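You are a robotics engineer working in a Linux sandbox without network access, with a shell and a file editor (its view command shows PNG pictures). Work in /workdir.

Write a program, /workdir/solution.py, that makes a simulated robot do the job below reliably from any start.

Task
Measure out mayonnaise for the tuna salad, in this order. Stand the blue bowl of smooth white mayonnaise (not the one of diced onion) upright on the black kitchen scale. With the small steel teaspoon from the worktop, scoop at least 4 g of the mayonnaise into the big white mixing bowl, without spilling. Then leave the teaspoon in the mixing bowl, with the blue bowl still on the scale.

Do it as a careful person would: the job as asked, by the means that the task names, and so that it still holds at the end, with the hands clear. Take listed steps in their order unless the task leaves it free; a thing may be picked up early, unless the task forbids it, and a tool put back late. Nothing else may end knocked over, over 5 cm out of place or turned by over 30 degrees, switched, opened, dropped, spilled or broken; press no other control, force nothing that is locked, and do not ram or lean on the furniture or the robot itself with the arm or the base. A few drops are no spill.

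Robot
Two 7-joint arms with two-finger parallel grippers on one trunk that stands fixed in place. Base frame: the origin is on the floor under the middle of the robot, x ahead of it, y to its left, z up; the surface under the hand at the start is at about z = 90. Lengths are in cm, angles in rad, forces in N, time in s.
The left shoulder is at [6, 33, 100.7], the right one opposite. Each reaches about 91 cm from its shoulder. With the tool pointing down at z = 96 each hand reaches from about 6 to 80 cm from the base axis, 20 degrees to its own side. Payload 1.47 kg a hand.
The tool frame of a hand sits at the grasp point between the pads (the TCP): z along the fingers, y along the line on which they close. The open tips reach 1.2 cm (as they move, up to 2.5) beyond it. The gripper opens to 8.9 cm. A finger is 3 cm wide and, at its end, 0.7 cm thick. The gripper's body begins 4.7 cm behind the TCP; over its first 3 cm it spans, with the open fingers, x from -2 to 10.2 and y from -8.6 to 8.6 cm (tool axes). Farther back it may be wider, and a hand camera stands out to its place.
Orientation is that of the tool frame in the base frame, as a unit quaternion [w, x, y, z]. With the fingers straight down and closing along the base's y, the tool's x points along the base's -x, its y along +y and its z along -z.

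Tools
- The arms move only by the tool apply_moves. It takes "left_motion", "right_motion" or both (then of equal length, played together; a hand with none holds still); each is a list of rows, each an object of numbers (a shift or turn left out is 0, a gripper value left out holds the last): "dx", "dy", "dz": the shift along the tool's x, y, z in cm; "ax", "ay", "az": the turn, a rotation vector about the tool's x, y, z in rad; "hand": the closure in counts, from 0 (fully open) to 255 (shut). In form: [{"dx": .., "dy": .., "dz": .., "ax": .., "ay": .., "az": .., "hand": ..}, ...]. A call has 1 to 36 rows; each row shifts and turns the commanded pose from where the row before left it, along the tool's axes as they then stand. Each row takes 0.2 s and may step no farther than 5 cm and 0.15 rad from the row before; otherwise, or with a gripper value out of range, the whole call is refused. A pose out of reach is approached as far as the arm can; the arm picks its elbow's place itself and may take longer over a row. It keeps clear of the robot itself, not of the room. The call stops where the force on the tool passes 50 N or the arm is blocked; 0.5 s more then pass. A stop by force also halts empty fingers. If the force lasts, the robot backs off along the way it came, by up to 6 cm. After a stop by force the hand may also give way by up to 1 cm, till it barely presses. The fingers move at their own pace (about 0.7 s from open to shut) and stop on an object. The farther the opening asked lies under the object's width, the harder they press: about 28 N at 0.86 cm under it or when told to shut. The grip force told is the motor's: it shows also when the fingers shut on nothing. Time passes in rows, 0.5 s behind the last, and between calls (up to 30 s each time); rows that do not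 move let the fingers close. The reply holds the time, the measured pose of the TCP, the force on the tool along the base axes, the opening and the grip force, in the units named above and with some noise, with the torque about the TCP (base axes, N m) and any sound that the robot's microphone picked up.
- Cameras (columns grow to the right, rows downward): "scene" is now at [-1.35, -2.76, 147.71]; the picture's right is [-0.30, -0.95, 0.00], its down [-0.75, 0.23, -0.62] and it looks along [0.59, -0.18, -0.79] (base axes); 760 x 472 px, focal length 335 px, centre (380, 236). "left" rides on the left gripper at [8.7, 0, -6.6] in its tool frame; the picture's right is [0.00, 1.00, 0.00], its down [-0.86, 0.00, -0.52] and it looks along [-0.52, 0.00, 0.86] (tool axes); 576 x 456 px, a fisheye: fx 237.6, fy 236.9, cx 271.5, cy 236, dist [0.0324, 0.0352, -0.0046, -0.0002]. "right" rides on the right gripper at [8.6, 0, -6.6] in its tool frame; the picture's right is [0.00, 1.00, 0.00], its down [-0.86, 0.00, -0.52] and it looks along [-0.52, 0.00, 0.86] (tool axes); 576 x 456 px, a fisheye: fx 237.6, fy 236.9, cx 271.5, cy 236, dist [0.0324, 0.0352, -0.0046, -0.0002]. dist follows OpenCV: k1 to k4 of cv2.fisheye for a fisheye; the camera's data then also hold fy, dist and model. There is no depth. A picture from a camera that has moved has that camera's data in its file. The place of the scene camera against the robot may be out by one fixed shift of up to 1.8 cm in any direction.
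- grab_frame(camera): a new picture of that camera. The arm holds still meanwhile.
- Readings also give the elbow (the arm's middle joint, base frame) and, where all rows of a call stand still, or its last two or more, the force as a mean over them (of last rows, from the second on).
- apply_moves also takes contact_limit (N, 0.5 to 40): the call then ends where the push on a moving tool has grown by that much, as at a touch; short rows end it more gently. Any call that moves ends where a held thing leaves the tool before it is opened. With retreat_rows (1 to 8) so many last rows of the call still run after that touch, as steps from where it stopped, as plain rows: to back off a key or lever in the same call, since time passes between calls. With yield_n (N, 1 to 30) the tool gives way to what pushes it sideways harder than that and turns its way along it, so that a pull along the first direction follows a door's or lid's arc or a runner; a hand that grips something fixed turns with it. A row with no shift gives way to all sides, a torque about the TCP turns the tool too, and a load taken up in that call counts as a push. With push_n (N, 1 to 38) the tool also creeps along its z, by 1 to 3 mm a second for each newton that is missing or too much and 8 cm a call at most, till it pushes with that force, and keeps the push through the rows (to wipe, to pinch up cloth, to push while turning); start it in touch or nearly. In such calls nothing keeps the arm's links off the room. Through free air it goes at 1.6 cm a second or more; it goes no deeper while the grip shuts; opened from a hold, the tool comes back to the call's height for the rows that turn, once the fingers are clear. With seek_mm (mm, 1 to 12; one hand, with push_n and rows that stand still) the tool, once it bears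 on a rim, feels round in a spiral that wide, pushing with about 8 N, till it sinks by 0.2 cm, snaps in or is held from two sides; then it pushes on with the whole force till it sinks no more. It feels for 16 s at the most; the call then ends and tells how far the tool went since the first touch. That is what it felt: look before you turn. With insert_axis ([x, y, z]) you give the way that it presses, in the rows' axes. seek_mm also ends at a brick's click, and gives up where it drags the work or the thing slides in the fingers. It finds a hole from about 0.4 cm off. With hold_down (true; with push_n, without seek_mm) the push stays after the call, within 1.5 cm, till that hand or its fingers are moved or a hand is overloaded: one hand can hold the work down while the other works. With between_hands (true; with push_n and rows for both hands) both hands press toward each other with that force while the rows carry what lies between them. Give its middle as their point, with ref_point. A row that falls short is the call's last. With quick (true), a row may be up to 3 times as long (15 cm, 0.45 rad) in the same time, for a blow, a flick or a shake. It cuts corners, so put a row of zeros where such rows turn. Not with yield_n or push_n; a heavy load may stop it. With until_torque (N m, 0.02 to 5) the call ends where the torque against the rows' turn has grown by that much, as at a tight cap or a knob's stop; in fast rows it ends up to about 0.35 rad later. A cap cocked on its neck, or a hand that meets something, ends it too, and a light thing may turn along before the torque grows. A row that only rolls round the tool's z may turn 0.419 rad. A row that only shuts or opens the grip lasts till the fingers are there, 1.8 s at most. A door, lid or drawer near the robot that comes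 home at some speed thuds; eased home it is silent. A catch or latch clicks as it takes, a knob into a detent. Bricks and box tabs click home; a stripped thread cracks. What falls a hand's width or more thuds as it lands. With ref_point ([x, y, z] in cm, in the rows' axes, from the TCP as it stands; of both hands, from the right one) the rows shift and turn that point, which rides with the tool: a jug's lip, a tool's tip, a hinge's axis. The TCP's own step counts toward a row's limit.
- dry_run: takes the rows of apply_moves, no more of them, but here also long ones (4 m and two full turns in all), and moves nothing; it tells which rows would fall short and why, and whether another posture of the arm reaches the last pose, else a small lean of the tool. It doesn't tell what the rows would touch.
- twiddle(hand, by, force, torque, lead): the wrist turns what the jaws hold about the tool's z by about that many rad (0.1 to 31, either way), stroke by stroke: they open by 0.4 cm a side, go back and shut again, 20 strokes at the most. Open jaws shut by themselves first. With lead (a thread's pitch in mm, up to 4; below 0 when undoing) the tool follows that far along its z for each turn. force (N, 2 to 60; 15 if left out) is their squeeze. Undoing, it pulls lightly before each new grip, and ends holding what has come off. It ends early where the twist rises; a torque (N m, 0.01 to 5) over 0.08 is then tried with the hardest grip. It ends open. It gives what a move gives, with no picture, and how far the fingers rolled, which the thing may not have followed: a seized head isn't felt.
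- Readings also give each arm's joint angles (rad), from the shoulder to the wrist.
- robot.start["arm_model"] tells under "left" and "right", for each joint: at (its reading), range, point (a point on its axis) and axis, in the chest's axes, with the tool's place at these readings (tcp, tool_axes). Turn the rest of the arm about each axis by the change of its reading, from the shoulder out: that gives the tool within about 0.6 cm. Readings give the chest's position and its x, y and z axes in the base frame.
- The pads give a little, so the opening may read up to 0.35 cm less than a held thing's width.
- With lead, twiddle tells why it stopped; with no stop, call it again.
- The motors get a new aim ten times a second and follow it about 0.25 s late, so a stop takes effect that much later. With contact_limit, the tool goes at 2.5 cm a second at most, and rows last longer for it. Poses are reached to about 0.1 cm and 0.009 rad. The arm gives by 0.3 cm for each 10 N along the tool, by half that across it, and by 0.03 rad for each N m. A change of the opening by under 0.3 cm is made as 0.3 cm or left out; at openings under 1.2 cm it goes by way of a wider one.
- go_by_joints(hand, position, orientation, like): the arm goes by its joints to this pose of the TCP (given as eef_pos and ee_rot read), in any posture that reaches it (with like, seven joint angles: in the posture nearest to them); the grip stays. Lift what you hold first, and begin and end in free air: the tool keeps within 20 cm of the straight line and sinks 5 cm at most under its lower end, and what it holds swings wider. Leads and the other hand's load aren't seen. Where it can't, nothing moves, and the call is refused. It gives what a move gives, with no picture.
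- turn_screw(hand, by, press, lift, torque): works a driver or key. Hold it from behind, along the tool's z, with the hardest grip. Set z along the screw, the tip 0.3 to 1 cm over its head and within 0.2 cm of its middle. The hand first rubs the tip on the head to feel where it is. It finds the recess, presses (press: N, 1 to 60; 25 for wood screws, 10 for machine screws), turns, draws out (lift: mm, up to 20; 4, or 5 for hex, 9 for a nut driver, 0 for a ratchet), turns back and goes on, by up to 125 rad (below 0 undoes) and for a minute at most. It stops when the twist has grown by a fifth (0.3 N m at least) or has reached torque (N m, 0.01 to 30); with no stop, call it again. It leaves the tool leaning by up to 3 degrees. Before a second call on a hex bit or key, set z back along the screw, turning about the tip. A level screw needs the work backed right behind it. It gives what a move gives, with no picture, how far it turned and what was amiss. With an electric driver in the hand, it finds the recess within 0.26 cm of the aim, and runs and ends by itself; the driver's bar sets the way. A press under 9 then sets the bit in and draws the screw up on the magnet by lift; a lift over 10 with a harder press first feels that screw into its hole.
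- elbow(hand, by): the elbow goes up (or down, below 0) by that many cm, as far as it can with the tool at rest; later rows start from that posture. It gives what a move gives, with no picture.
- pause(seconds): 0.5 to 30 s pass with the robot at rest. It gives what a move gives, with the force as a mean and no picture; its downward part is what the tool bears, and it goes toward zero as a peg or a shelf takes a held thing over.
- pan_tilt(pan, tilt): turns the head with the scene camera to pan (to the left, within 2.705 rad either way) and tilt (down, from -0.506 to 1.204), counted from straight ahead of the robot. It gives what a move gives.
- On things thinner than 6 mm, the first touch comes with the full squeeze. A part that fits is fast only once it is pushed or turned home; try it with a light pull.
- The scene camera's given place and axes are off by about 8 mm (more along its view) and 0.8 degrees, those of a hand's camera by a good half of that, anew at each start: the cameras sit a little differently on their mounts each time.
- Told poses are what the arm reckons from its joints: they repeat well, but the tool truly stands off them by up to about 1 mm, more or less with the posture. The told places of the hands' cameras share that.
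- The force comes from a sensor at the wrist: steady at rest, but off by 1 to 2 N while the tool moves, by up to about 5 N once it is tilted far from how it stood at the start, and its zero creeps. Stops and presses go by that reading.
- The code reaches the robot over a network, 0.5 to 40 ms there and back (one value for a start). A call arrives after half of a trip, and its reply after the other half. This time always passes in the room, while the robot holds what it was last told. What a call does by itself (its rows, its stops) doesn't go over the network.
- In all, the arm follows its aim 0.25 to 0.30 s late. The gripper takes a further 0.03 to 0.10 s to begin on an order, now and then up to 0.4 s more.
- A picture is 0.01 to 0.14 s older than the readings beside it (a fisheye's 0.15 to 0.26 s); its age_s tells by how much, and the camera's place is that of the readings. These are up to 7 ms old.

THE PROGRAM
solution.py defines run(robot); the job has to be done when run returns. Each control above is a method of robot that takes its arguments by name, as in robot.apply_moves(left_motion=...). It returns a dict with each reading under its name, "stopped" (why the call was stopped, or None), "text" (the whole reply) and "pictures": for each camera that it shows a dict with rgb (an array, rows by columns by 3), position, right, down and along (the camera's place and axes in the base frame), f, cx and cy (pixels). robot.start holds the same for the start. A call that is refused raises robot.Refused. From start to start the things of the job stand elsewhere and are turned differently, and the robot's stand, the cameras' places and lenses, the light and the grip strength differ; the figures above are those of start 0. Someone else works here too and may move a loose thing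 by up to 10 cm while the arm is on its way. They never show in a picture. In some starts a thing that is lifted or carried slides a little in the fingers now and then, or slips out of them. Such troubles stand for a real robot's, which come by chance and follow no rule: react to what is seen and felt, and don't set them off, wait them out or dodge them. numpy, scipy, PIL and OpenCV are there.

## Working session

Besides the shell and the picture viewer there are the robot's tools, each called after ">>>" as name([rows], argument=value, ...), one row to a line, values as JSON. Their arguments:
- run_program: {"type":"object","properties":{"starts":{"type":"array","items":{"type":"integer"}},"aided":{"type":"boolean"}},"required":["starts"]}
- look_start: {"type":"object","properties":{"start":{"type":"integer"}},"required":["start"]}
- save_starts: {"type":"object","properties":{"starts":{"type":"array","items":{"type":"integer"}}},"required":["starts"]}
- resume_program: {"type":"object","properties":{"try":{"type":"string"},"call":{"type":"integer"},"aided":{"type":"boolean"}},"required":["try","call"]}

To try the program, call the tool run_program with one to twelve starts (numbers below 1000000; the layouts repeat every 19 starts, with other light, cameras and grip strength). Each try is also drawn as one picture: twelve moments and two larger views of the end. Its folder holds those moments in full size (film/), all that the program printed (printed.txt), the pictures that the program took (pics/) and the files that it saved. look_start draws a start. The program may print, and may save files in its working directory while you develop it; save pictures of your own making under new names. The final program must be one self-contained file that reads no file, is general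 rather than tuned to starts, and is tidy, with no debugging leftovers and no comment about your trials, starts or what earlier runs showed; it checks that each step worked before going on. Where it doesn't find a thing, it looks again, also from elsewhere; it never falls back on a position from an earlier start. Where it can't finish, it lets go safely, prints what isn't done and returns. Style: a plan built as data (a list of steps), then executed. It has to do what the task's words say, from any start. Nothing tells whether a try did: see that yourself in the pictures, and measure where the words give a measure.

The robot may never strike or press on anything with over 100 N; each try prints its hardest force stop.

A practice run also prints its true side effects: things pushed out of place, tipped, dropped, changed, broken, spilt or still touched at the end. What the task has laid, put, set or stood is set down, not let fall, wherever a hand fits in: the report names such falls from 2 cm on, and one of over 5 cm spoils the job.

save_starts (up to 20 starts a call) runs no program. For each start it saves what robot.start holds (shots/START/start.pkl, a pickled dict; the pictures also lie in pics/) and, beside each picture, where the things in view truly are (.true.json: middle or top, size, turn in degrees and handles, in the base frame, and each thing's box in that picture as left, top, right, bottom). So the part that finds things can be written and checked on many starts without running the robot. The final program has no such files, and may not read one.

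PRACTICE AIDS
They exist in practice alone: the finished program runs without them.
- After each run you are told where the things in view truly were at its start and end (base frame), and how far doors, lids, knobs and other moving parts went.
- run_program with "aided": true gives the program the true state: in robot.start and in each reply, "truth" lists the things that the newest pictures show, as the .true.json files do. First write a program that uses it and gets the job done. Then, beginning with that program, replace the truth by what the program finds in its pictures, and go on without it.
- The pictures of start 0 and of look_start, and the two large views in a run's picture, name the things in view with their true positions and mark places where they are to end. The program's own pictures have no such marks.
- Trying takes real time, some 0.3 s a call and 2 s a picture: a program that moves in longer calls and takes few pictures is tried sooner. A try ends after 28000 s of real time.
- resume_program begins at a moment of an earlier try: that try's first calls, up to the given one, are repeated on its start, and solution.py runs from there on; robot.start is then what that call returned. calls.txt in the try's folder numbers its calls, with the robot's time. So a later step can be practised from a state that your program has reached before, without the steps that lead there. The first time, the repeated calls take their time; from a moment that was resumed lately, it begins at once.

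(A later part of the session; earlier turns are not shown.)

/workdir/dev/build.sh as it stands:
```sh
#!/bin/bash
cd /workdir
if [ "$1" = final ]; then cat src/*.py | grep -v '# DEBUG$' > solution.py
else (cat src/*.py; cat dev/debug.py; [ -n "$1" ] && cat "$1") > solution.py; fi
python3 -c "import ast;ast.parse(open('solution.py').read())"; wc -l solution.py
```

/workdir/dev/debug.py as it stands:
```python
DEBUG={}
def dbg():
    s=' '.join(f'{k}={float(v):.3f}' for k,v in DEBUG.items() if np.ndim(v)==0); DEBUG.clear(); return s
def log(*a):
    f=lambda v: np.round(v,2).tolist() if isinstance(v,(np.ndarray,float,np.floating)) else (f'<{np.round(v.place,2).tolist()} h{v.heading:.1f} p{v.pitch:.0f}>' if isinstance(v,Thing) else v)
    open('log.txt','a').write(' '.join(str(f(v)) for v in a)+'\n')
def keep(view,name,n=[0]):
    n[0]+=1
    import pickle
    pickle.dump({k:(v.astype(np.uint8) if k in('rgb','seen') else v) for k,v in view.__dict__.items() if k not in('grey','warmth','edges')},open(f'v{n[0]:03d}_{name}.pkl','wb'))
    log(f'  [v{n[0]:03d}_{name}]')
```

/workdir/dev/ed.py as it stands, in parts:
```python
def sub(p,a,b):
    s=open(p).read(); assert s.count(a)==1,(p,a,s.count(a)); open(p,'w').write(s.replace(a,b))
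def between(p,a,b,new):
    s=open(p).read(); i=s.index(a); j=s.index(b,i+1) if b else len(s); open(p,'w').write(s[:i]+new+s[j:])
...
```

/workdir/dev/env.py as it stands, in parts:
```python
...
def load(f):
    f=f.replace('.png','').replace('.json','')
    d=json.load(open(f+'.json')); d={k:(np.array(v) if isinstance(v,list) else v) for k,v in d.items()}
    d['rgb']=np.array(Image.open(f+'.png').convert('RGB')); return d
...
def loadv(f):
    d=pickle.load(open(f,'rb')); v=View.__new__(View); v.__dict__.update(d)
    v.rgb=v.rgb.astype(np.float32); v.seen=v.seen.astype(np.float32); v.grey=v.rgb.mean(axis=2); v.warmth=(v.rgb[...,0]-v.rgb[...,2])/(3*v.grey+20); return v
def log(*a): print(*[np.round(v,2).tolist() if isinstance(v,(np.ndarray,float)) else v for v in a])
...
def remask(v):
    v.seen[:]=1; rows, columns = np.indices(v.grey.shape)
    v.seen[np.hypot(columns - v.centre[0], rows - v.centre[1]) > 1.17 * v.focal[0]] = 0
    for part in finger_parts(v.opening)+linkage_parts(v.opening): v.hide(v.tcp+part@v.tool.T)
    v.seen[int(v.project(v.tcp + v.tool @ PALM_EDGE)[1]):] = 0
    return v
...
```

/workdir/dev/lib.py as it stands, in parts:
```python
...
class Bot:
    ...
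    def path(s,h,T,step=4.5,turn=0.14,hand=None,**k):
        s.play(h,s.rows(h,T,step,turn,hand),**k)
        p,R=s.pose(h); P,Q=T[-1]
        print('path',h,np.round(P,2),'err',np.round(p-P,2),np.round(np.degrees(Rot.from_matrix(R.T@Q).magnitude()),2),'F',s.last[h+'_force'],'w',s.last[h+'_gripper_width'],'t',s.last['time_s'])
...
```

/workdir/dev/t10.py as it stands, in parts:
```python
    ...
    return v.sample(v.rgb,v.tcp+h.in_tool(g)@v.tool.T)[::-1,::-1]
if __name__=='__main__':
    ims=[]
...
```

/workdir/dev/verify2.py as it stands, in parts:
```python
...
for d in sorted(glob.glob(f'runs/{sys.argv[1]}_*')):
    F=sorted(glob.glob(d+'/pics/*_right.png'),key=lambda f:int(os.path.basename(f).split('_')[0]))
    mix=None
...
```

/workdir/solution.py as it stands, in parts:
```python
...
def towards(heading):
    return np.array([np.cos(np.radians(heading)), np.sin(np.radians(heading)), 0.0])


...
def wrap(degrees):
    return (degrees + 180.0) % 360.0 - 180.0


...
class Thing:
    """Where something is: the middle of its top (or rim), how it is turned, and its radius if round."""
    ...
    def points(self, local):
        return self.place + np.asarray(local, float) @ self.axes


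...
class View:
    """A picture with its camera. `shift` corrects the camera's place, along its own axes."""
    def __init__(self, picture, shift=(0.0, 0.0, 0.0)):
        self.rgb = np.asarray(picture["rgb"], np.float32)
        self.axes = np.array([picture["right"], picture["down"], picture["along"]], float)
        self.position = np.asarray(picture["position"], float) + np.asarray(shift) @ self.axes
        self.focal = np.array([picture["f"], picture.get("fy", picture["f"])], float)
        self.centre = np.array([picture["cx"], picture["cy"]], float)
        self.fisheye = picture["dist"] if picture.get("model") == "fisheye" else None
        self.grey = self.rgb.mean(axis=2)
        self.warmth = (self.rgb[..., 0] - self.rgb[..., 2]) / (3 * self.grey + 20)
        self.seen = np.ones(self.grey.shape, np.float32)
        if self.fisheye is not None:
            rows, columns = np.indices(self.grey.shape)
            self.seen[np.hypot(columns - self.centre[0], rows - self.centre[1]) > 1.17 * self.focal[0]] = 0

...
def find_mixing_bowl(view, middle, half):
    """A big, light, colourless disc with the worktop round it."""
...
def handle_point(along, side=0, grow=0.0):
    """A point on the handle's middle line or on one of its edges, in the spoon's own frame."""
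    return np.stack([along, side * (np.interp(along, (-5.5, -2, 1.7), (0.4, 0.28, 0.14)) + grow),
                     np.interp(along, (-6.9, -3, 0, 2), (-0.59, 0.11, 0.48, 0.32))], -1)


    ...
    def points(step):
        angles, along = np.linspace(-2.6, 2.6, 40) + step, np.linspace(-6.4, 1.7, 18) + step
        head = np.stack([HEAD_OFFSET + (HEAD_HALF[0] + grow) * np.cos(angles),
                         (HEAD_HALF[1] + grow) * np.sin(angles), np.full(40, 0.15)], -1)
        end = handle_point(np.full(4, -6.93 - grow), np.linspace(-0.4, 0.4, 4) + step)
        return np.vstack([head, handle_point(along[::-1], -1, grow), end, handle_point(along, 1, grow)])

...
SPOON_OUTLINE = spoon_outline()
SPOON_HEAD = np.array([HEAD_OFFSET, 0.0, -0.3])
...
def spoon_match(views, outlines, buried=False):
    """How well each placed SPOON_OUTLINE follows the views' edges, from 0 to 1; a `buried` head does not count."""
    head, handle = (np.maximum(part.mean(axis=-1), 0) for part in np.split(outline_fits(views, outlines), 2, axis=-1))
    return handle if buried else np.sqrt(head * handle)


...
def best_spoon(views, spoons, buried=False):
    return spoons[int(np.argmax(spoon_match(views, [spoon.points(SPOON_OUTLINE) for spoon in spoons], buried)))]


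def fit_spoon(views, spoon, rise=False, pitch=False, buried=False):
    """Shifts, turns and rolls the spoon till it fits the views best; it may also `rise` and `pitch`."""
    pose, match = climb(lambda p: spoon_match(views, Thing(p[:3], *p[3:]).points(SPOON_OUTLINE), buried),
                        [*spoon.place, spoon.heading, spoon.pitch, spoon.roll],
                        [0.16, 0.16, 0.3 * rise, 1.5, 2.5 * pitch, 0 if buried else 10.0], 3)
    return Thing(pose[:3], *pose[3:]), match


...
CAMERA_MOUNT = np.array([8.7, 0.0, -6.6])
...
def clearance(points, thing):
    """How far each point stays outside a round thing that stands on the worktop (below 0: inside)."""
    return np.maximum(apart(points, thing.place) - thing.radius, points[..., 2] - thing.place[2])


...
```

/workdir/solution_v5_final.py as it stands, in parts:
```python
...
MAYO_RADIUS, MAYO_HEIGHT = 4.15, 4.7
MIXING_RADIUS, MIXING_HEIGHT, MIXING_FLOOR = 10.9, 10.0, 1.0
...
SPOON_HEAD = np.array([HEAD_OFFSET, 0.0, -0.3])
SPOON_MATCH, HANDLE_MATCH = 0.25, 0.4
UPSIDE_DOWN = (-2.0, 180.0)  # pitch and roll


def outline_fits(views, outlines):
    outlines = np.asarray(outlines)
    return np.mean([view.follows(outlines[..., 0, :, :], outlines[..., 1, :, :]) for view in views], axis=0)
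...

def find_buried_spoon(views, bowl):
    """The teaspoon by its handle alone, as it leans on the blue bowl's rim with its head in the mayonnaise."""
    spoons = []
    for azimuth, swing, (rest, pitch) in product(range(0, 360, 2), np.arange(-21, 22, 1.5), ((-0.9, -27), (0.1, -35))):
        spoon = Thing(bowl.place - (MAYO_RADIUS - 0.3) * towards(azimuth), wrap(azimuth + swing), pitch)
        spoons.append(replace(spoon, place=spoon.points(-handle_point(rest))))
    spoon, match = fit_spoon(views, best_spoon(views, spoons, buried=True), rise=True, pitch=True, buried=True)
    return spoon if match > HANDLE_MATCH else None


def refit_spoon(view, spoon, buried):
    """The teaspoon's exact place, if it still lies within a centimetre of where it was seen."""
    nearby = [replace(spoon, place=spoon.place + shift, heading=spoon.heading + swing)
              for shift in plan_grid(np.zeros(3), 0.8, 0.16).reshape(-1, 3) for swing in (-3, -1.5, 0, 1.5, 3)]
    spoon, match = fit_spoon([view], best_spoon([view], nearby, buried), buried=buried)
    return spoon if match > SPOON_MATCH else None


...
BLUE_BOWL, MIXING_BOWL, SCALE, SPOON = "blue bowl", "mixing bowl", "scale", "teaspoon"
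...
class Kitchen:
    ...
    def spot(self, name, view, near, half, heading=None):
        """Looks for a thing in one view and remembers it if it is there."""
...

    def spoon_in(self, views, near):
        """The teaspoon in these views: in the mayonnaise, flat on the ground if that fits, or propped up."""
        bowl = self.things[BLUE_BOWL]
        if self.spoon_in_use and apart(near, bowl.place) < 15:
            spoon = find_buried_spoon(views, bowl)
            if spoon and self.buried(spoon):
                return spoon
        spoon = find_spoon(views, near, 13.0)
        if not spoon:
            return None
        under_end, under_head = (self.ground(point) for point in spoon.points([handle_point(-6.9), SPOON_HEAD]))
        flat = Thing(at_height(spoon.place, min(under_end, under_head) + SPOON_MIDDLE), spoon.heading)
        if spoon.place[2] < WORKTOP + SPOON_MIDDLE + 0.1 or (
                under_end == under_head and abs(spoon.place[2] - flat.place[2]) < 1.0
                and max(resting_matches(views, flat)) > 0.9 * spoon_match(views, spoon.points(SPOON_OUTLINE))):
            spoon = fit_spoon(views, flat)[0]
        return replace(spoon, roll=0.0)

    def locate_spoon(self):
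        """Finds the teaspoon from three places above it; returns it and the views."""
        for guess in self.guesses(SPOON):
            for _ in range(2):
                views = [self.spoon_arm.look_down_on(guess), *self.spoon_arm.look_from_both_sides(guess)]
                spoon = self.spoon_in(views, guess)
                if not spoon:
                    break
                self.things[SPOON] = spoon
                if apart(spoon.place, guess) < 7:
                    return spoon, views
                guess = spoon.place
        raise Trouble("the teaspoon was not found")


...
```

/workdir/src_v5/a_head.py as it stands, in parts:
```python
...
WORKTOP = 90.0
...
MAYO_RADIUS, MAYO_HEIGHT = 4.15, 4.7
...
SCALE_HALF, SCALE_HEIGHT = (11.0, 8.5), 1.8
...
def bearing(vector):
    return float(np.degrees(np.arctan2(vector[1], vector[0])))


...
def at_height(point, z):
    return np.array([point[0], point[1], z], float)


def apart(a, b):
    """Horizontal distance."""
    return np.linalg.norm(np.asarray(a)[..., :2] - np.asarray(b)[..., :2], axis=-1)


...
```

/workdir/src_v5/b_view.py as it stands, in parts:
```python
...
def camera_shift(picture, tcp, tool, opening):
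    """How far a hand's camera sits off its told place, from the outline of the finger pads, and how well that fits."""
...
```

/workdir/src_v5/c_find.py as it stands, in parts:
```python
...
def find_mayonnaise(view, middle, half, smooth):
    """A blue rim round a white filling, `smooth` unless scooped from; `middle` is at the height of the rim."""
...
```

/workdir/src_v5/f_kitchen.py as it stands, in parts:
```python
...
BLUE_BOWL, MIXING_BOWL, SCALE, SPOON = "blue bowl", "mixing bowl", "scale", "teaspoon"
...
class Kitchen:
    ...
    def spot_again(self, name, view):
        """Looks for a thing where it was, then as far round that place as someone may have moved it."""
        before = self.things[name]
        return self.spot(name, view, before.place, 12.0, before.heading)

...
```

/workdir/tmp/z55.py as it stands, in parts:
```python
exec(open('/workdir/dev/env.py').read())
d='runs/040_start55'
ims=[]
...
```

View /workdir/tmp/z55.png

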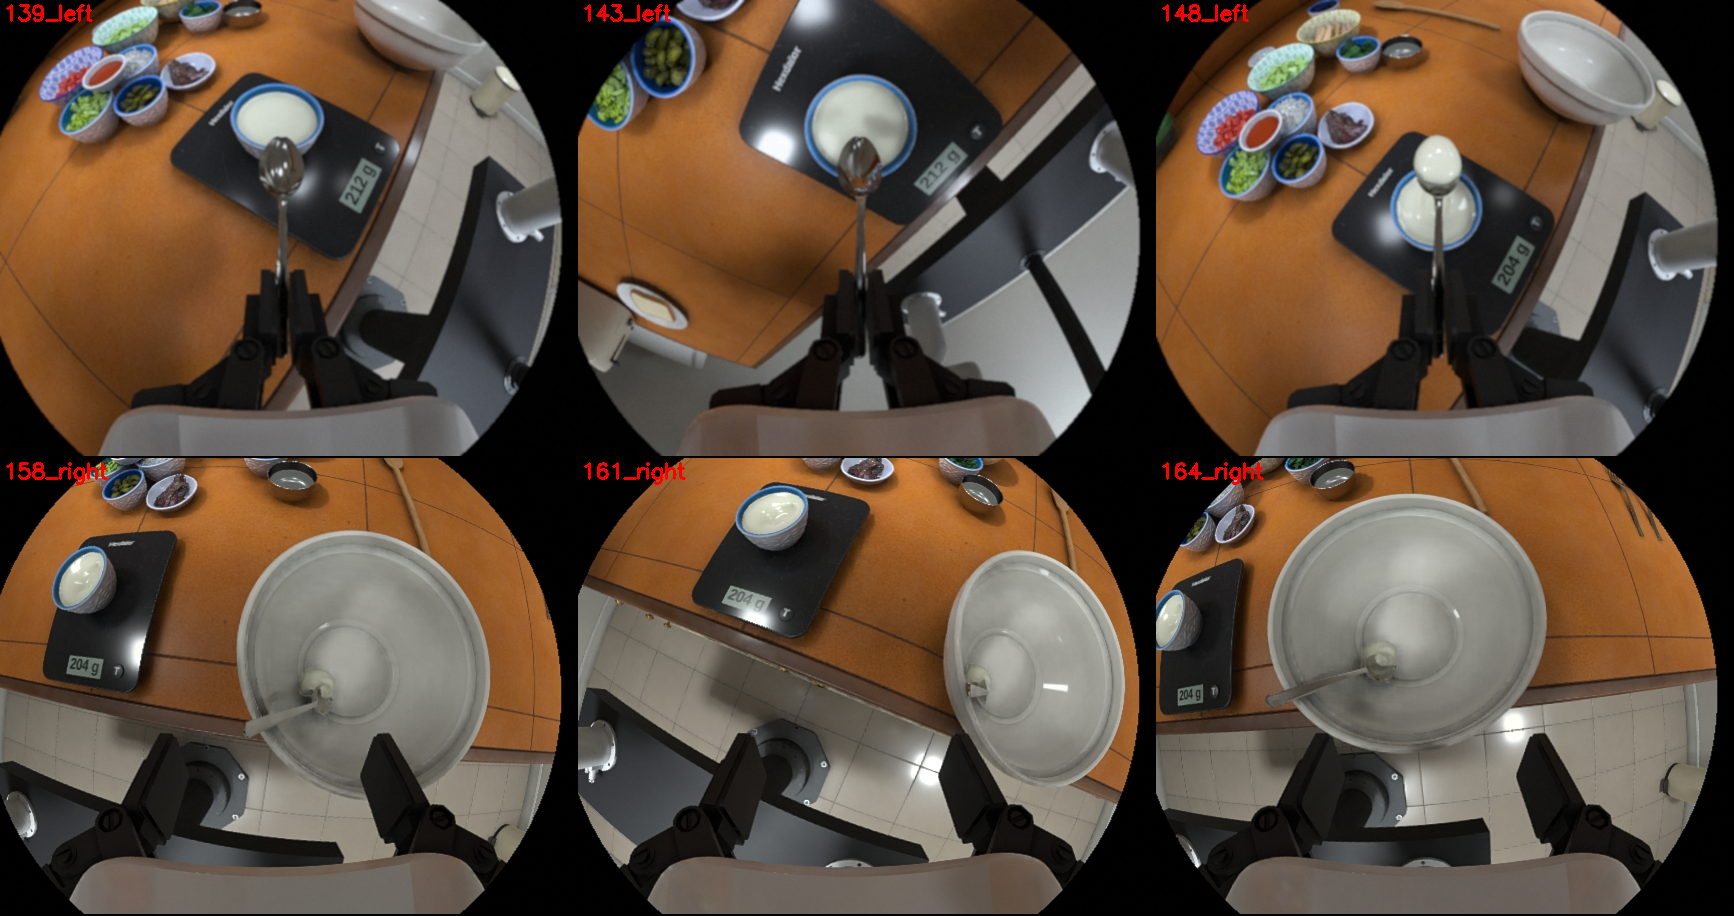

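```bash
cd /workdir; [ -d src_v5 ] || cp -r src src_v5; cat dev/ed.py; grep -n "MIXING_RADIUS\|MIXING_HEIGHT\|MAYO_RADIUS" src/*.py | head -12; awk '/^def find_mixing_bowl/,/^def find_scale/' solution.py; awk '/^def spoon_still_there/,/^def spoon_in_hand/' solution.py
cat > dev/t13.py <<'EOF'
exec(open('/workdir/dev/env.py').read())
def leaning(views,bowl,radius,rests):
    spoons=[]
    for azimuth, swing, (rest, pitch) in product(np.arange(0, 360, 1.0), np.arange(-21, 22, 3.0), rests):
        spoon = Thing(bowl.place - radius * towards(azimuth), wrap(azimuth + swing), pitch)
        spoons.append(replace(spoon, place=spoon.points(-handle_point(rest))))
    return fit_spoon(views, best_spoon(views, spoons, buried=True), rise=True, pitch=True, buried=True)
def view_of(f):
    v=View(load(f)); d=load(f)
    # tool pose from the camera's axes
    right,down,along=d['right'],d['down'],d['along']
    x=-0.86*down-0.52*along; z=-0.52*down+0.86*along
    tool=np.stack([x/np.linalg.norm(x),right,z/np.linalg.norm(z)],1)
    v.tcp=d['position']-tool@CAMERA_MOUNT; v.tool=tool; v.opening=8.88
    return remask(v)
def triples(d):
    F=sorted(glob.glob(d+'/pics/*_right.png'),key=lambda f:int(os.path.basename(f).split('_')[0]))
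    N=[int(os.path.basename(f).split('_')[0]) for f in F]
    return F,N
if __name__=='__main__':
  d='runs/040_start55'
  for ns in ((158,161,164),(168,171,174)):
    V=[view_of(f'{d}/pics/{n}_right.png') for n in ns]
    mix=find_mixing_bowl(V[0],np.array([49,-35,100.]),12.0)
    t=time.time(); s,m=leaning(V,mix,10.2,((-6.0,-44),(-4.7,-51),(-3.2,-58)))
    log(ns,mix.place,mix.radius,s.place,s.heading,s.pitch,'match',float(m),'head clearance',float(clearance(s.points(SPOON_HEAD),mix)),time.time()-t,[float(np.round(spoon_match([v],s.points(SPOON_OUTLINE),True),2)) for v in V])
EOF
python3 dev/t13.py
```

```text
def sub(p,a,b):
    s=open(p).read(); assert s.count(a)==1,(p,a,s.count(a)); open(p,'w').write(s.replace(a,b))
def between(p,a,b,new):
    s=open(p).read(); i=s.index(a); j=s.index(b,i+1) if b else len(s); open(p,'w').write(s[:i]+new+s[j:])
A,B,C,D,E,F,G,H,I,Z=['/workdir/src/'+n+'.py' for n in 'a_head b_view c_find d_read e_arm f_kitchen g_bowl h_spoon i_scoop z_plan'.split()]
src/a_head.py:19:MAYO_RADIUS, MAYO_HEIGHT = 4.15, 4.7
src/a_head.py:20:MIXING_RADIUS, MIXING_HEIGHT, MIXING_FLOOR = 10.9, 10.0, 1.0
src/c_find.py:24:        return view.contrast(blue, *(centre + ellipse(r, r) for r in (MAYO_RADIUS - 0.2, MAYO_RADIUS + 0.15)))
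src/c_find.py:28:    return Thing(at_height(best, rough[2]), radius=MAYO_RADIUS)
src/c_find.py:33:    cell, rim = 0.5, WORKTOP + MIXING_HEIGHT
src/c_find.py:40:    inside, around = radius < MIXING_RADIUS - 0.3, np.abs(radius - MIXING_RADIUS - 1.5) < 1.2
src/c_find.py:47:    sight = view.position - (rough + MIXING_RADIUS * outward)
src/c_find.py:52:        return sum(view.contrast(pale, centre + (MIXING_RADIUS - band) * outward,
src/c_find.py:53:                                 centre + (MIXING_RADIUS + band) * outward) for band in (0.15, 0.4, 0.9))
src/c_find.py:57:    return Thing(at_height(best, rim), radius=MIXING_RADIUS)
src/c_find.py:284:        spoon = Thing(bowl.place - (MAYO_RADIUS - 0.3) * towards(azimuth), wrap(azimuth + swing), pitch)
src/f_kitchen.py:5:MIXING_PROFILE = (4.6, 6.8, 8.3, 9.3, 10.0), (MIXING_FLOOR, 2.6, 4.2, 6.6, MIXING_HEIGHT)
def find_mixing_bowl(view, middle, half):
    """A big, light, colourless disc with the worktop round it."""
    cell, rim = 0.5, WORKTOP + MIXING_HEIGHT
    grid = plan_grid(at_height(middle, rim), np.add(half, 14), cell)
    foreign = view.foreign()
    colour = np.ptp(view.rgb, axis=2) / (view.grey + 10)
    pale = foreign * np.clip((view.grey - 35) / 35, 0, 1) * np.clip(2.5 - 5 * colour, 0, 1)
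    radius = np.hypot(*stencil(14, cell))
    seen = view.sample(view.seen, grid)
    inside, around = radius < MIXING_RADIUS - 0.3, np.abs(radius - MIXING_RADIUS - 1.5) < 1.2
    score = (mean_seen(view.sample(pale, grid), seen, inside) ** 3
             * mean_seen(view.sample(1 - foreign, grid), seen, around))
    if score.max() < 0.25:
        return None
    rough = grid[peak(score)]
    outward = ellipse(1, 1, 120)
    sight = view.position - (rough + MIXING_RADIUS * outward)
    outward = outward[(outward * sight).sum(axis=1) < 0.4 * sight[:, 2]]

    def fit(xy):
        centre = at_height(xy, rim - 0.2)
        return sum(view.contrast(pale, centre + (MIXING_RADIUS - band) * outward,
                                 centre + (MIXING_RADIUS + band) * outward) for band in (0.15, 0.4, 0.9))

    best, _ = climb(fit, rough[:2], [0.4, 0.4], 4)
    return Thing(at_height(best, rim), radius=MIXING_RADIUS)


def find_scale(view, middle, half, heading=None):
def spoon_still_there(kitchen):
    spoon = refit_spoon(kitchen.spoon_arm.look(), kitchen.things[SPOON], kitchen.buried(kitchen.things[SPOON]))
    if not spoon:
        raise Trouble("the teaspoon is no longer where it was")
    kitchen.things[SPOON] = spoon
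    return spoon


def hover_over_spoon(kitchen, pinch):
    tcp, tool, _ = pinch.plan(kitchen)
    kitchen.spoon_arm.grip(SPOON_OPENING)
    kitchen.spoon_arm.travel(tcp + 3.5 * UP, tool)
    return spoon_still_there(kitchen)


def pinch_spoon(kitchen, pinch):
    arm, (tcp, tool, depth) = kitchen.spoon_arm, pinch.plan(kitchen)
    if arm.feel((tcp + 2 * UP, tool), (tcp, tool), limit=4) and arm.tcp[2] > tcp[2] + depth - 0.3:
        raise Trouble("a finger met something beside the teaspoon")
    spoon = spoon_still_there(kitchen)
    arm.take(SPOON, (0.45, 1.2))
    arm.hold = Hold.of(replace(spoon, roll=spoon.roll * (abs(spoon.roll) > STEADY_ROLL)), *arm.pose)


def clear_height(kitchen, tcp, tool):
    """The least height for this pose at which the hand and the spoon in it stay well above everything."""
    arm = kitchen.spoon_arm
    body = np.vstack([hand_points(arm.opening), arm.hold.in_tool(SPOON_OUTLINE[0] - 0.8 * UP)]) @ tool.T
    return (kitchen.surface(tcp + body, 1.5) + 1.2 - body[:, 2]).max()


def carry_spoon(kitchen, head_place, heading):
    """Takes the spoon, level, to a place, no higher than is needed to clear what stands in between."""
    arm = kitchen.spoon_arm
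    (start, start_tool), (goal, goal_tool) = arm.pose, arm.hold.pose(head_place, heading)
    twist = Rotation.from_matrix(start_tool.T @ goal_tool).as_rotvec()
    way = [(start + share * (goal - start), start_tool @ Rotation.from_rotvec(share * twist).as_matrix())
           for share in np.linspace(0, 1, 25)]
    height = max(clear_height(kitchen, *pose) for pose in way)
    arm.move((at_height(start, max(height, start[2])), start_tool), (at_height(goal, max(height, goal[2])), goal_tool),
             (goal, goal_tool), speed=10.0)


def lay_spoon_down(arm, height):
    arm.feel((at_height(arm.tcp, height), arm.tool), limit=2.5, speed=1.5)
    arm.release(SPOON_OPENING)
    arm.move((arm.tcp - 4 * arm.tool[:, 2], arm.tool), speed=5.0)


def lay_spoon_below(kitchen):
    """Lays the spoon on whatever is under it."""
    arm = kitchen.spoon_arm
    underside = arm.hold.lying(*arm.pose).points([(-6.9, 0, -0.8), (0, 0, 0.2), (HEAD_OFFSET, 0, -0.8), (6.9, 0, 0)])
    lay_spoon_down(arm, arm.tcp[2] - (underside[:, 2] - kitchen.surface(underside, 0)).min())


def room_to_turn(kitchen, views):
    """The spoon's surroundings and a free spot in them; looks ahead of the arm as well if these views show none."""
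    arm = kitchen.spoon_arm
    for aside in (None, -8, 10):
        if aside is not None:
            views = views + arm.look_from_both_sides(arm.shoulder + (48, aside, 0))
        surroundings = Surroundings(kitchen, views)
        spot = surroundings.free_spot(kitchen.things[SPOON].place, arm.shoulder)
        if spot is not None:
            return surroundings, spot + 2.2 * UP
    raise Trouble("there is no room to turn the teaspoon")


def steep_pinch(kitchen, surroundings):
    """A way to take the spoon from above, as near to its middle as can be."""
    arm, spoon = kitchen.spoon_arm, kitchen.things[SPOON]
    flips = (0, 180) if abs(wrap(spoon.heading - arm.outward(spoon.place))) < 135 else (180, 0)
    for along, lean, flip in product((-1.5, -3.0, 0.0, -4.5), (0, 10, -10, 20, -20, 35), flips):
        pinch = Pinch(along, lean + (-spoon.pitch if flip else spoon.pitch), flip)
        if pinch.possible(kitchen, surroundings):
            return pinch
    raise Trouble("the fingers cannot get at the teaspoon")


def turn_spoon(kitchen, surroundings, spot):
    """Lays the spoon flat under the free spot, with its handle toward the arm."""
    arm, spoon, pinch = kitchen.spoon_arm, kitchen.things[SPOON], steep_pinch(kitchen, surroundings)
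    outward = arm.outward(spot)
    wrist = [wrap(heading + pinch.flip - outward) for heading in (spoon.heading, outward - (45 if pinch.flip else 25))]
    turning = [(Thing(spot, heading).points(SPOON_HEAD), heading)
               for heading in outward - pinch.flip + np.linspace(*wrist, 6)]
    hover_over_spoon(kitchen, pinch)
    pinch_spoon(kitchen, pinch)
    try:
        carry_spoon(kitchen, *turning[0])
        arm.move(*[arm.hold.pose(*place) for place in turning], speed=8.0)
    finally:
        if arm.held:
            lay_spoon_below(kitchen)


def rolling_poses(kitchen):
    """The tool's poses at the end of the upturned spoon's handle, slanting from one side to the other."""
    spoon = kitchen.things[SPOON]
    point = Thing(spoon.place - 0.1 * UP, spoon.heading, *UPSIDE_DOWN).points(handle_point(-5.6))
    poses = []
    for slant in np.radians(np.linspace(35, -42, 7)):
        tool = Rotation.from_rotvec(slant * towards(spoon.heading)).as_matrix() @ aim(spoon.heading)
        tcp = point - (SHUT_TIP - 0.5) * tool[:, 2]
        fingers = tcp + np.vstack(finger_parts(ROLLING_OPENING)) @ tool.T
        poses.append((tcp + max(0, (kitchen.surface(fingers, 0.4) + 0.08 - fingers[:, 2]).max()) * UP, tool))
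    return poses


def roll_spoon_over(kitchen):
    """Pinched aslant, the handle twists flat between the pads; slanting back then brings the hollow side up."""
    arm = kitchen.spoon_arm
    hover_over_spoon(kitchen, Pinch(-5.0, 20.0))
    poses = rolling_poses(kitchen)
    raised = [(tcp + 1.2 * UP, tool) for tcp, tool in poses]
    arm.grip(ROLLING_OPENING)
    arm.move((poses[0][0] - 3 * poses[0][1][:, 2], poses[0][1]), speed=8.0)
    arm.feel(poses[0], limit=4)
    arm.grip(0.0)
    try:
        if arm.opening < 0.15:
            raise Trouble("the fingers missed the upturned teaspoon")
        arm.move(*raised, speed=3.0, turn_rate=25.0)
        arm.feel(poses[-1], limit=2.5, speed=1.5)
    finally:
        arm.grip(ROLLING_OPENING)
        arm.move((arm.tcp - 3 * arm.tool[:, 2], arm.tool), speed=4.0)


def pick_up_spoon(kitchen):
    """Takes the end of the handle, the fingers slanting along it; first betters how the spoon lies if need be."""
    arm = kitchen.choose_spoon_arm()
    spoon, views = kitchen.locate_spoon()
    surroundings, pinch = Surroundings(kitchen, views), Pinch(-4.0, SPOON_LEAN + spoon.pitch)
    flat = spoon.pitch == 0
    handy = (flat or kitchen.buried(spoon)) and abs(wrap(spoon.heading - arm.outward(spoon.place))) < 100
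    upside_down = flat and np.less(*resting_matches(views, spoon))
    if handy and upside_down and all(surroundings.admit(*pose) for pose in rolling_poses(kitchen)):
        roll_spoon_over(kitchen)
    elif (handy and not upside_down and pinch.possible(kitchen, surroundings)
          and abs(hover_over_spoon(kitchen, pinch).roll) < STEADY_ROLL):
        pinch_spoon(kitchen, pinch)
        kitchen.spoon_in_use, kitchen.shakes_left = True, []
        arm.move((arm.tcp + 3 * UP, arm.tool), speed=4.0)
        if kitchen.buried(spoon):
            carry_spoon(kitchen, kitchen.things[BLUE_BOWL].place + 2.5 * UP, spoon.heading)
    else:
        turn_spoon(kitchen, *room_to_turn(kitchen, views))


def spoon_in_hand(kitchen):
(158, 161, 164) [50.0, -35.5, 100.0] 10.9 [44.76, -30.46, 95.72] -63.88 -58.5 match 0.53 head clearance -5.6 1.84 [0.5400000214576721, 0.6899999976158142, 0.3700000047683716]
(168, 171, 174) [49.8, -35.45, 100.0] 10.9 [44.65, -30.2, 96.55] -64.5 -52.88 match 0.39 head clearance -5.88 1.64 [0.4300000071525574, 0.3100000023841858, 0.41999998688697815]
```

```bash
cd /workdir && cat > dev/t14.py <<'EOF'
__name__='lib'
exec(open('/workdir/dev/t13.py').read())
__name__='__main__'
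from multiprocessing import Pool
RESTS=((-6.0,-44),(-4.7,-51),(-3.2,-58))
def lean(views,bowl,skip=None):
    spoons=[]
    for azimuth, swing, (rest, pitch) in product(np.arange(0, 360, 0.75), np.arange(-21, 22, 1.5), RESTS):
        if skip is not None and abs(wrap(azimuth-skip))<25: continue
        spoon = Thing(bowl.place - 10.2 * towards(azimuth), wrap(azimuth + swing), pitch)
        spoons.append(replace(spoon, place=spoon.points(-handle_point(rest))))
    return fit_spoon(views, best_spoon(views, spoons, buried=True), rise=True, pitch=True, buried=True)
def cal(f,shift):
    v=view_of(f); w=View(load(f),shift); w.tcp,w.tool,w.opening=v.tcp,v.tool,v.opening; return remask(w)
def job(a):
    d,files=a
    F,N=triples(d); v=view_of(F[1] if N[0]==0 else F[0]); shift,sharp=camera_shift(load(F[1] if N[0]==0 else F[0]),v.tcp,v.tool,8.88)
    V=[cal(f,shift) for f in files]
    mix=find_mixing_bowl(V[0],V[0].position,14.0)
    if not mix: return f'{d} no bowl'
    t=time.time(); s,m=lean(V,mix); t=time.time()-t
    s2,m2=lean(V,mix,bearing(mix.place-s.points(handle_point(-4.5))))
    return f'{d} {os.path.basename(files[0])} cal {sharp:.1f} best {m:.2f} {np.round(s.place,1)} h{s.heading:.0f} p{s.pitch:.0f} clr {float(clearance(s.points(SPOON_HEAD),mix)):.1f} | other {m2:.2f} clr {float(clearance(s2.points(SPOON_HEAD),mix)):.1f} t{t:.1f}'
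jobs=[]
d='runs/040_start55'
for ns in ((158,161,164),(168,171,174)): jobs.append((d,[f'{d}/pics/{n}_right.png' for n in ns]))
for d in sorted(glob.glob('runs/039_*')+glob.glob('runs/040_*')):
    if d.endswith('55'): continue
    F,N=triples(d)
    k=max(i for i in range(len(N)-2) if N[i+1]-N[i]==3 and N[i+2]-N[i+1]==3)
    jobs.append((d,F[k:k+3]))
with Pool(min(8,os.cpu_count())) as p:
    for r in p.imap(job,jobs): print(r,flush=True)
EOF
nproc; OMP_NUM_THREADS=1 timeout 560 python3 dev/t14.py
```

```text
2Traceback (most recent call last):
  File "/workdir/dev/t14.py", line 30, in <module>
    k=max(i for i in range(len(N)-2) if N[i+1]-N[i]==3 and N[i+2]-N[i+1]==3)
ValueError: max() iterable argument is empty
```

```bash
cd /workdir; cmp solution.py solution_v5_final.py && echo same; sed -i 's/if N\[i+1\]-N\[i\]==3 and N\[i+2\]-N\[i+1\]==3)/if N[i+1]-N[i]<=4 and N[i+2]-N[i+1]<=4)/' dev/t14.py && OMP_NUM_THREADS=1 timeout 560 python3 dev/t14.py
```

```text
samemultiprocessing.pool.RemoteTraceback: 
"""
Traceback (most recent call last):
  File "/workdir/dev/t14.py", line 21, in job
    t=time.time(); s,m=lean(V,mix); t=time.time()-t
                       ~~~~^^^^^^^
  File "/workdir/dev/t14.py", line 12, in lean
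    return fit_spoon(views, best_spoon(views, spoons, buried=True), rise=True, pitch=True, buried=True)
                            ~~~~~~~~~~^^^^^^^^^^^^^^^^^^^^^^^^^^^^
  File "/workdir/src/c_find.py", line 215, in best_spoon
    return spoons[int(np.argmax(spoon_match(views, [spoon.points(SPOON_OUTLINE) for spoon in spoons], buried)))]
                                ~~~~~~~~~~~^^^^^^^^^^^^^^^^^^^^^^^^^^^^^^^^^^^^^^^^^^^^^^^^^^^^^^^^^^^^^^^^^^
  File "/workdir/src/c_find.py", line 198, in spoon_match
    head, handle = (np.maximum(part.mean(axis=-1), 0) for part in np.split(outline_fits(views, outlines), 2, axis=-1))
                                                                           ~~~~~~~~~~~~^^^^^^^^^^^^^^^^^
  File "/workdir/src/c_find.py", line 193, in outline_fits
    return np.mean([view.follows(outlines[..., 0, :, :], outlines[..., 1, :, :]) for view in views], axis=0)
                    ~~~~~~~~~~~~^^^^^^^^^^^^^^^^^^^^^^^^^^^^^^^^^^^^^^^^^^^^^^^^
  File "/workdir/src/b_view.py", line 66, in follows
    edges = self.sample(self.edges, points)
  File "/workdir/src/b_view.py", line 33, in sample
    values = cv2.remap(image, pixels.reshape(-1, pixels.shape[-2], 2), None, cv2.INTER_LINEAR)
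cv2.error: OpenCV(4.12.0) /io/opencv/modules/imgproc/src/imgwarp.cpp:1713: error: (-215:Assertion failed) dst.cols < SHRT_MAX && dst.rows < SHRT_MAX && src.cols < SHRT_MAX && src.rows < SHRT_MAX in function 'remap'

"""

The above exception was the direct cause of the following exception:

Traceback (most recent call last):
  File "/workdir/dev/t14.py", line 33, in <module>
    for r in p.imap(job,jobs): print(r,flush=True)
             ~~~~~~^^^^^^^^^^
cv2.error: OpenCV(4.12.0) /io/opencv/modules/imgproc/src/imgwarp.cpp:1713: error: (-215:Assertion failed) dst.cols < SHRT_MAX && dst.rows < SHRT_MAX && src.cols < SHRT_MAX && src.rows < SHRT_MAX in function 'remap'
```

```bash
cd /workdir && sed -i 's/np.arange(0, 360, 0.75)/range(360)/; s/^RESTS=.*/RESTS=((-5.6,-46),(-3.9,-55))/' dev/t14.py && OMP_NUM_THREADS=1 timeout 560 python3 dev/t14.py
```

```text
runs/040_start55 158_right.png cal 4.1 best 0.42 [ 43.7 -29.4  97.1] h-64 p-56 clr -5.3 | other 0.00 clr -6.5 t2.3
runs/040_start55 168_right.png cal 4.1 best 0.29 [ 43.6 -29.2  96.8] h-64 p-60 clr -4.9 | other 0.11 clr -4.9 t2.2
runs/039_start43 271_right.png cal 3.6 best 0.25 [ 41.2 -23.6  96.2] h-54 p-48 clr -7.4 | other 0.04 clr -6.9 t2.2
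runs/039_start44 173_right.png cal 3.9 best 0.22 [ 38.8 -12.7  96.2] h-43 p-46 clr -7.3 | other 0.06 clr -4.8 t2.2
runs/039_start45 232_right.png cal 3.4 best 0.14 [36.3 -8.9 96.2] h-40 p-48 clr -7.4 | other 0.03 clr -5.4 t2.1
runs/039_start46 147_right.png cal 3.4 best 0.19 [41.4 -9.  96.4] h-41 p-48 clr -7.2 | other 0.08 clr -4.4 t2.1
runs/039_start47 174_right.png cal 3.9 best 0.23 [ 43.3 -13.2  96.4] h-44 p-45 clr -7.0 | other 0.08 clr -4.4 t2.2
runs/039_start48 380_right.png cal 3.9 best 0.36 [ 40.1 -24.4  95.6] h34 p-51 clr -7.3 | other 0.00 clr -6.5 t2.1
runs/039_start49 167_right.png cal 3.8 best 0.24 [ 42.1 -13.5  96.4] h-52 p-48 clr -7.3 | other 0.08 clr -7.6 t1.9
runs/039_start50 147_right.png cal 3.3 best 0.23 [ 40.7 -12.9  96.4] h-43 p-44 clr -7.0 | other 0.04 clr -5.3 t2.0
runs/039_start51 236_right.png cal 3.3 best 0.30 [ 40.  -24.8  94.9] h-53 p-48 clr -7.8 | other 0.04 clr -4.6 t2.1
runs/039_start52 129_right.png cal 3.7 best 0.26 [ 41.3 -22.1  96.4] h-51 p-48 clr -7.2 | other 0.06 clr -5.1 t2.1
runs/039_start53 182_right.png cal 4.0 best 0.25 [36.5 -8.8 96.2] h-40 p-48 clr -7.4 | other 0.03 clr -6.5 t2.1
runs/039_start54 119_right.png cal 3.9 best 0.22 [ 42.  -20.9  96.4] h-50 p-45 clr -7.1 | other 0.05 clr -5.0 t2.1
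runs/040_start56 157_right.png cal 3.6 best 0.21 [ 41.6 -14.3  96.3] h-44 p-43 clr -7.1 | other 0.10 clr -4.8 t2.2
runs/040_start57 315_right.png cal 3.5 best 0.29 [ 41.6 -18.6  95.9] h-45 p-48 clr -7.7 | other 0.08 clr -5.8 t2.0
runs/040_start58 118_right.png cal 3.8 best 0.16 [ 34.6 -11.4  96.2] h-41 p-48 clr -7.4 | other 0.04 clr -6.4 t2.0
runs/040_start60 117_right.png cal 3.0 best 0.22 [ 46.6 -14.   96.7] h-42 p-46 clr -6.8 | other 0.08 clr -4.9 t2.1
runs/040_start61 237_right.png cal 3.1 best 0.33 [ 46.4 -31.4  95. ] h100 p-45 clr -8.1 | other 0.04 clr -5.1 t2.1
runs/040_start62 399_right.png cal 3.4 best 0.29 [ 41.9 -23.5  96.8] h-58 p-44 clr -6.6 | other 0.05 clr -5.1 t2.1
runs/040_start63 192_right.png cal 3.2 best 0.26 [ 38.9 -11.9  96.2] h-41 p-50 clr -7.4 | other 0.06 clr -6.8 t1.9
runs/040_start64 170_right.png cal 4.0 best 0.19 [36.6 -8.9 96.1] h-39 p-48 clr -7.5 | other 0.02 clr -6.5 t2.0
runs/040_start65 158_right.png cal 3.8 best 0.22 [41.5 -8.9 96.2] h-35 p-50 clr -7.5 | other 0.04 clr -4.9 t1.9
runs/040_start66 146_right.png cal 4.0 best 0.28 [ 43.5 -13.1  95.6] h-43 p-45 clr -7.9 | other 0.05 clr -4.8 t2.0
runs/040_start67 162_right.png cal 3.8 best 0.23 [ 41.4 -18.4  95.8] h-44 p-50 clr -7.5 | other 0.03 clr -6.5 t2.0
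```

```bash
cd /workdir && cat > tmp/e6.py <<'EOF'
exec(open('/workdir/dev/ed.py').read())
sub(C,'''SPOON_MATCH, HANDLE_MATCH = 0.25, 0.4
UPSIDE_DOWN = (-2.0, 180.0)  # pitch and roll
''','''SPOON_MATCH, HANDLE_MATCH = 0.25, 0.4
UPSIDE_DOWN = (-2.0, 180.0)  # pitch and roll
# How the spoon leans in a bowl: the rim's inner radius, (resting point on the handle, pitch) pairs, the least match.
IN_BLUE_BOWL = MAYO_RADIUS - 0.3, ((-0.9, -27), (0.1, -35)), HANDLE_MATCH
IN_MIXING_BOWL = MIXING_RADIUS - 0.7, ((-5.6, -46), (-3.9, -55)), SPOON_MATCH
''')
s=open(C).read(); print(s[s.index('def find_buried_spoon'):s.index('def refit_spoon')])
between(C,'def find_buried_spoon','def refit_spoon','''def find_leaning_spoon(views, bowl, rim, rests, least_match):
    """The teaspoon by its handle alone, as it leans on a bowl's rim with its head in mayonnaise."""
    spoons = []
    for azimuth, swing, (rest, pitch) in product(range(360), np.arange(-21, 22, 1.5), rests):
        spoon = Thing(bowl.place - rim * towards(azimuth), wrap(azimuth + swing), pitch)
        spoons.append(replace(spoon, place=spoon.points(-handle_point(rest))))
    spoon, match = fit_spoon(views, best_spoon(views, spoons, buried=True), rise=True, pitch=True, buried=True)
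    return spoon if match > least_match else None


''')
sub(F,'spoon = find_buried_spoon(views, bowl)','spoon = find_leaning_spoon(views, bowl, *IN_BLUE_BOWL)')
s=open(F).read(); print(s[s.index('    def spoon_in('):s.index('    def locate_spoon')])
sub(F,'''        if not spoon:
            return None
        under_end''','''        if not spoon:
            mixing = self.spoon_in_use and self.spot(MIXING_BOWL, views[0], near, 14.0)
            return find_leaning_spoon(views, mixing, *IN_MIXING_BOWL) if mixing else None
        under_end''')
EOF
python3 tmp/e6.py && grep -n "find_buried" src/*.py dev/debug.py; dev/build.sh final && diff solution_v5_final.py solution.py; awk 'length>120' solution.py | wc -l
```

```text
def find_buried_spoon(views, bowl):
    """The teaspoon by its handle alone, as it leans on the blue bowl's rim with its head in the mayonnaise."""
    spoons = []
    for azimuth, swing, (rest, pitch) in product(range(0, 360, 2), np.arange(-21, 22, 1.5), ((-0.9, -27), (0.1, -35))):
        spoon = Thing(bowl.place - (MAYO_RADIUS - 0.3) * towards(azimuth), wrap(azimuth + swing), pitch)
        spoons.append(replace(spoon, place=spoon.points(-handle_point(rest))))
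    spoon, match = fit_spoon(views, best_spoon(views, spoons, buried=True), rise=True, pitch=True, buried=True)
    DEBUG.update(buried=match)  # DEBUG
    return spoon if match > HANDLE_MATCH else None



    def spoon_in(self, views, near):
        """The teaspoon in these views: in the mayonnaise, flat on the ground if that fits, or propped up."""
        bowl = self.things[BLUE_BOWL]
        if self.spoon_in_use and apart(near, bowl.place) < 15:
            spoon = find_leaning_spoon(views, bowl, *IN_BLUE_BOWL)
            if spoon and self.buried(spoon):
                return spoon
        spoon = find_spoon(views, near, 13.0)
        if not spoon:
            return None
        under_end, under_head = (self.ground(point) for point in spoon.points([handle_point(-6.9), SPOON_HEAD]))
        flat = Thing(at_height(spoon.place, min(under_end, under_head) + SPOON_MIDDLE), spoon.heading)
        if spoon.place[2] < WORKTOP + SPOON_MIDDLE + 0.1 or (
                under_end == under_head and abs(spoon.place[2] - flat.place[2]) < 1.0
                and max(resting_matches(views, flat)) > 0.9 * spoon_match(views, spoon.points(SPOON_OUTLINE))):
            spoon = fit_spoon(views, flat)[0]
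        return replace(spoon, roll=0.0)


1630 solution.py
430a431,433
> # How the spoon leans in a bowl: the rim's inner radius, (resting point on the handle, pitch) pairs, the least match.
> IN_BLUE_BOWL = MAYO_RADIUS - 0.3, ((-0.9, -27), (0.1, -35)), HANDLE_MATCH
> IN_MIXING_BOWL = MIXING_RADIUS - 0.7, ((-5.6, -46), (-3.9, -55)), SPOON_MATCH
521,522c524,525
< def find_buried_spoon(views, bowl):
<     """The teaspoon by its handle alone, as it leans on the blue bowl's rim with its head in the mayonnaise."""
---
> def find_leaning_spoon(views, bowl, rim, rests, least_match):
>     """The teaspoon by its handle alone, as it leans on a bowl's rim with its head in mayonnaise."""
524,525c527,528
<     for azimuth, swing, (rest, pitch) in product(range(0, 360, 2), np.arange(-21, 22, 1.5), ((-0.9, -27), (0.1, -35))):
<         spoon = Thing(bowl.place - (MAYO_RADIUS - 0.3) * towards(azimuth), wrap(azimuth + swing), pitch)
---
>     for azimuth, swing, (rest, pitch) in product(range(360), np.arange(-21, 22, 1.5), rests):
>         spoon = Thing(bowl.place - rim * towards(azimuth), wrap(azimuth + swing), pitch)
528c531
<     return spoon if match > HANDLE_MATCH else None
---
>     return spoon if match > least_match else None
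1021c1024
<             spoon = find_buried_spoon(views, bowl)
---
>             spoon = find_leaning_spoon(views, bowl, *IN_BLUE_BOWL)
1026c1029,1030
<             return None
---
>             mixing = self.spoon_in_use and self.spot(MIXING_BOWL, views[0], near, 14.0)
>             return find_leaning_spoon(views, mixing, *IN_MIXING_BOWL) if mixing else None
0
```

```bash
cd /workdir && cat > tmp/e7.py <<'EOF'
exec(open('/workdir/dev/ed.py').read())
sub(F,'''    def spoon_in(self, views, near):''','''    def may_lean_in(self, name, near):
        return self.spoon_in_use and apart(near, self.things[name].place) < 15

    def spoon_in(self, views, near):''')
sub(F,'''        bowl = self.things[BLUE_BOWL]
        if self.spoon_in_use and apart(near, bowl.place) < 15:
            spoon = find_leaning_spoon(views, bowl, *IN_BLUE_BOWL)
''','''        if self.may_lean_in(BLUE_BOWL, near):
            spoon = find_leaning_spoon(views, self.things[BLUE_BOWL], *IN_BLUE_BOWL)
''')
sub(F,'''mixing = self.spoon_in_use and self.spot(MIXING_BOWL, views[0], near, 14.0)''','''mixing = self.may_lean_in(MIXING_BOWL, near) and self.spot_again(MIXING_BOWL, views[0])''')
EOF
python3 tmp/e7.py && dev/build.sh final && cat > tmp/t15.py <<'EOF'
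exec(open('/workdir/dev/env.py').read())
V=[remask(loadv(f)) for n in (55,56,57) for f in glob.glob(f'runs/028_start9/v0{n}*.pkl')]
print(len(V))
bowl=find_mayonnaise(V[0],at_height(V[0].position,WORKTOP+SCALE_HEIGHT+MAYO_HEIGHT),14.0,False)
s=find_leaning_spoon(V,bowl,*IN_BLUE_BOWL)
log(bowl.place,s.place,s.heading,s.pitch,float(spoon_match(V,s.points(SPOON_OUTLINE),True)))
print([ (t.get('middle'),t.get('turn')) for t in (V[0].truth or []) if t.get('name')=='teaspoon'])
EOF
python3 tmp/t15.py
```

```text
1632 solution.py
3
[45.03, 6.01, 96.5] [43.1, 8.55, 95.91] -58.5 -30.75 0.61
[(None, None)]
```

>>> run_program(starts=[55])

```text
start 55: the program ran to its end; ended at 369 s after 299 calls; force stops 0; side effects: scale tipped; scale on the floor; scale was pushed out of place; picture: runs/041_start55/film.png
truly, at the start (base frame, cm): mayonnaise bowl middle [79.4, -13.5, 92.3], turned -90.0 degrees; kitchen scale pan top [55.8, -4.0, 91.8], turned -90.0 degrees; teaspoon middle [52.1, 20.7, 90.7], turned -67.0 degrees; mixing bowl middle [49.1, -35.4, 95.0], turned -95.0 degrees; kitchen scale middle [54.0, -4.0, 90.9], turned -90.0 degrees; kitchen scale tare button middle [45.4, -9.5, 91.9], slid to -0.0 (shut 0.0, open 0.2); gherkin piece middle [73.4, 1.3, 93.1], turned 54.0 degrees; gherkin piece middle [72.9, -0.9, 92.9], turned -108.0 degrees; gherkin bowl middle [73.5, -0.7, 92.0], turned -90.0 degrees; gherkin piece middle [74.5, -1.9, 92.6], turned -119.0 degrees; gherkin piece middle [75.4, -1.9, 93.2], turned -114.0 degrees; chilli sauce dish middle [79.2, -0.6, 95.7], turned -90.0 degrees; anchovy fillet middle [72.4, -7.4, 91.4], turned -90.0 degrees; anchovy fillet middle [71.5, -9.1, 91.2], turned -91.0 degrees; anchovy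 fillet middle [73.4, -7.2, 91.1], turned -90.0 degrees; anchovy fillet middle [73.7, -6.7, 91.0], turned -86.0 degrees
truly, at the end (base frame, cm): mayonnaise bowl middle [43.4, 4.7, 92.3], turned -85.0 degrees; kitchen scale pan top [39.9, -25.2, 0.0], turned -177.0 degrees; teaspoon middle [52.1, 20.7, 90.7], turned -67.0 degrees; mixing bowl middle [49.1, -35.4, 95.0], turned -95.0 degrees
truly, parts that move: kitchen scale tare button slides from 0 (shut) to 2 (open) mm: -0 at the start, -0 to -0 on the way, -0 at the end
While trying to stand the blue bowl on the scale: the scale was not found.
While trying to stand the blue bowl on the scale: the scale was not found.
While trying to stand the blue bowl on the scale: the scale was not found.
While trying to stand the blue bowl on the scale: the scale was not found.
While trying to stand the blue bowl on the scale: the scale was not found.
While trying to stand the blue bowl on the scale: the scale was not found.
While trying to stand the blue bowl on the scale: the scale was not found.
While trying to stand the blue bowl on the scale: the scale was not found.
Not done: stand the blue bowl on the scale; pick up the teaspoon; scoop at least 4 g of mayonnaise into the mixing bowl; leave the teaspoon in the mixing bowl; have the blue bowl still on the scale.
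```

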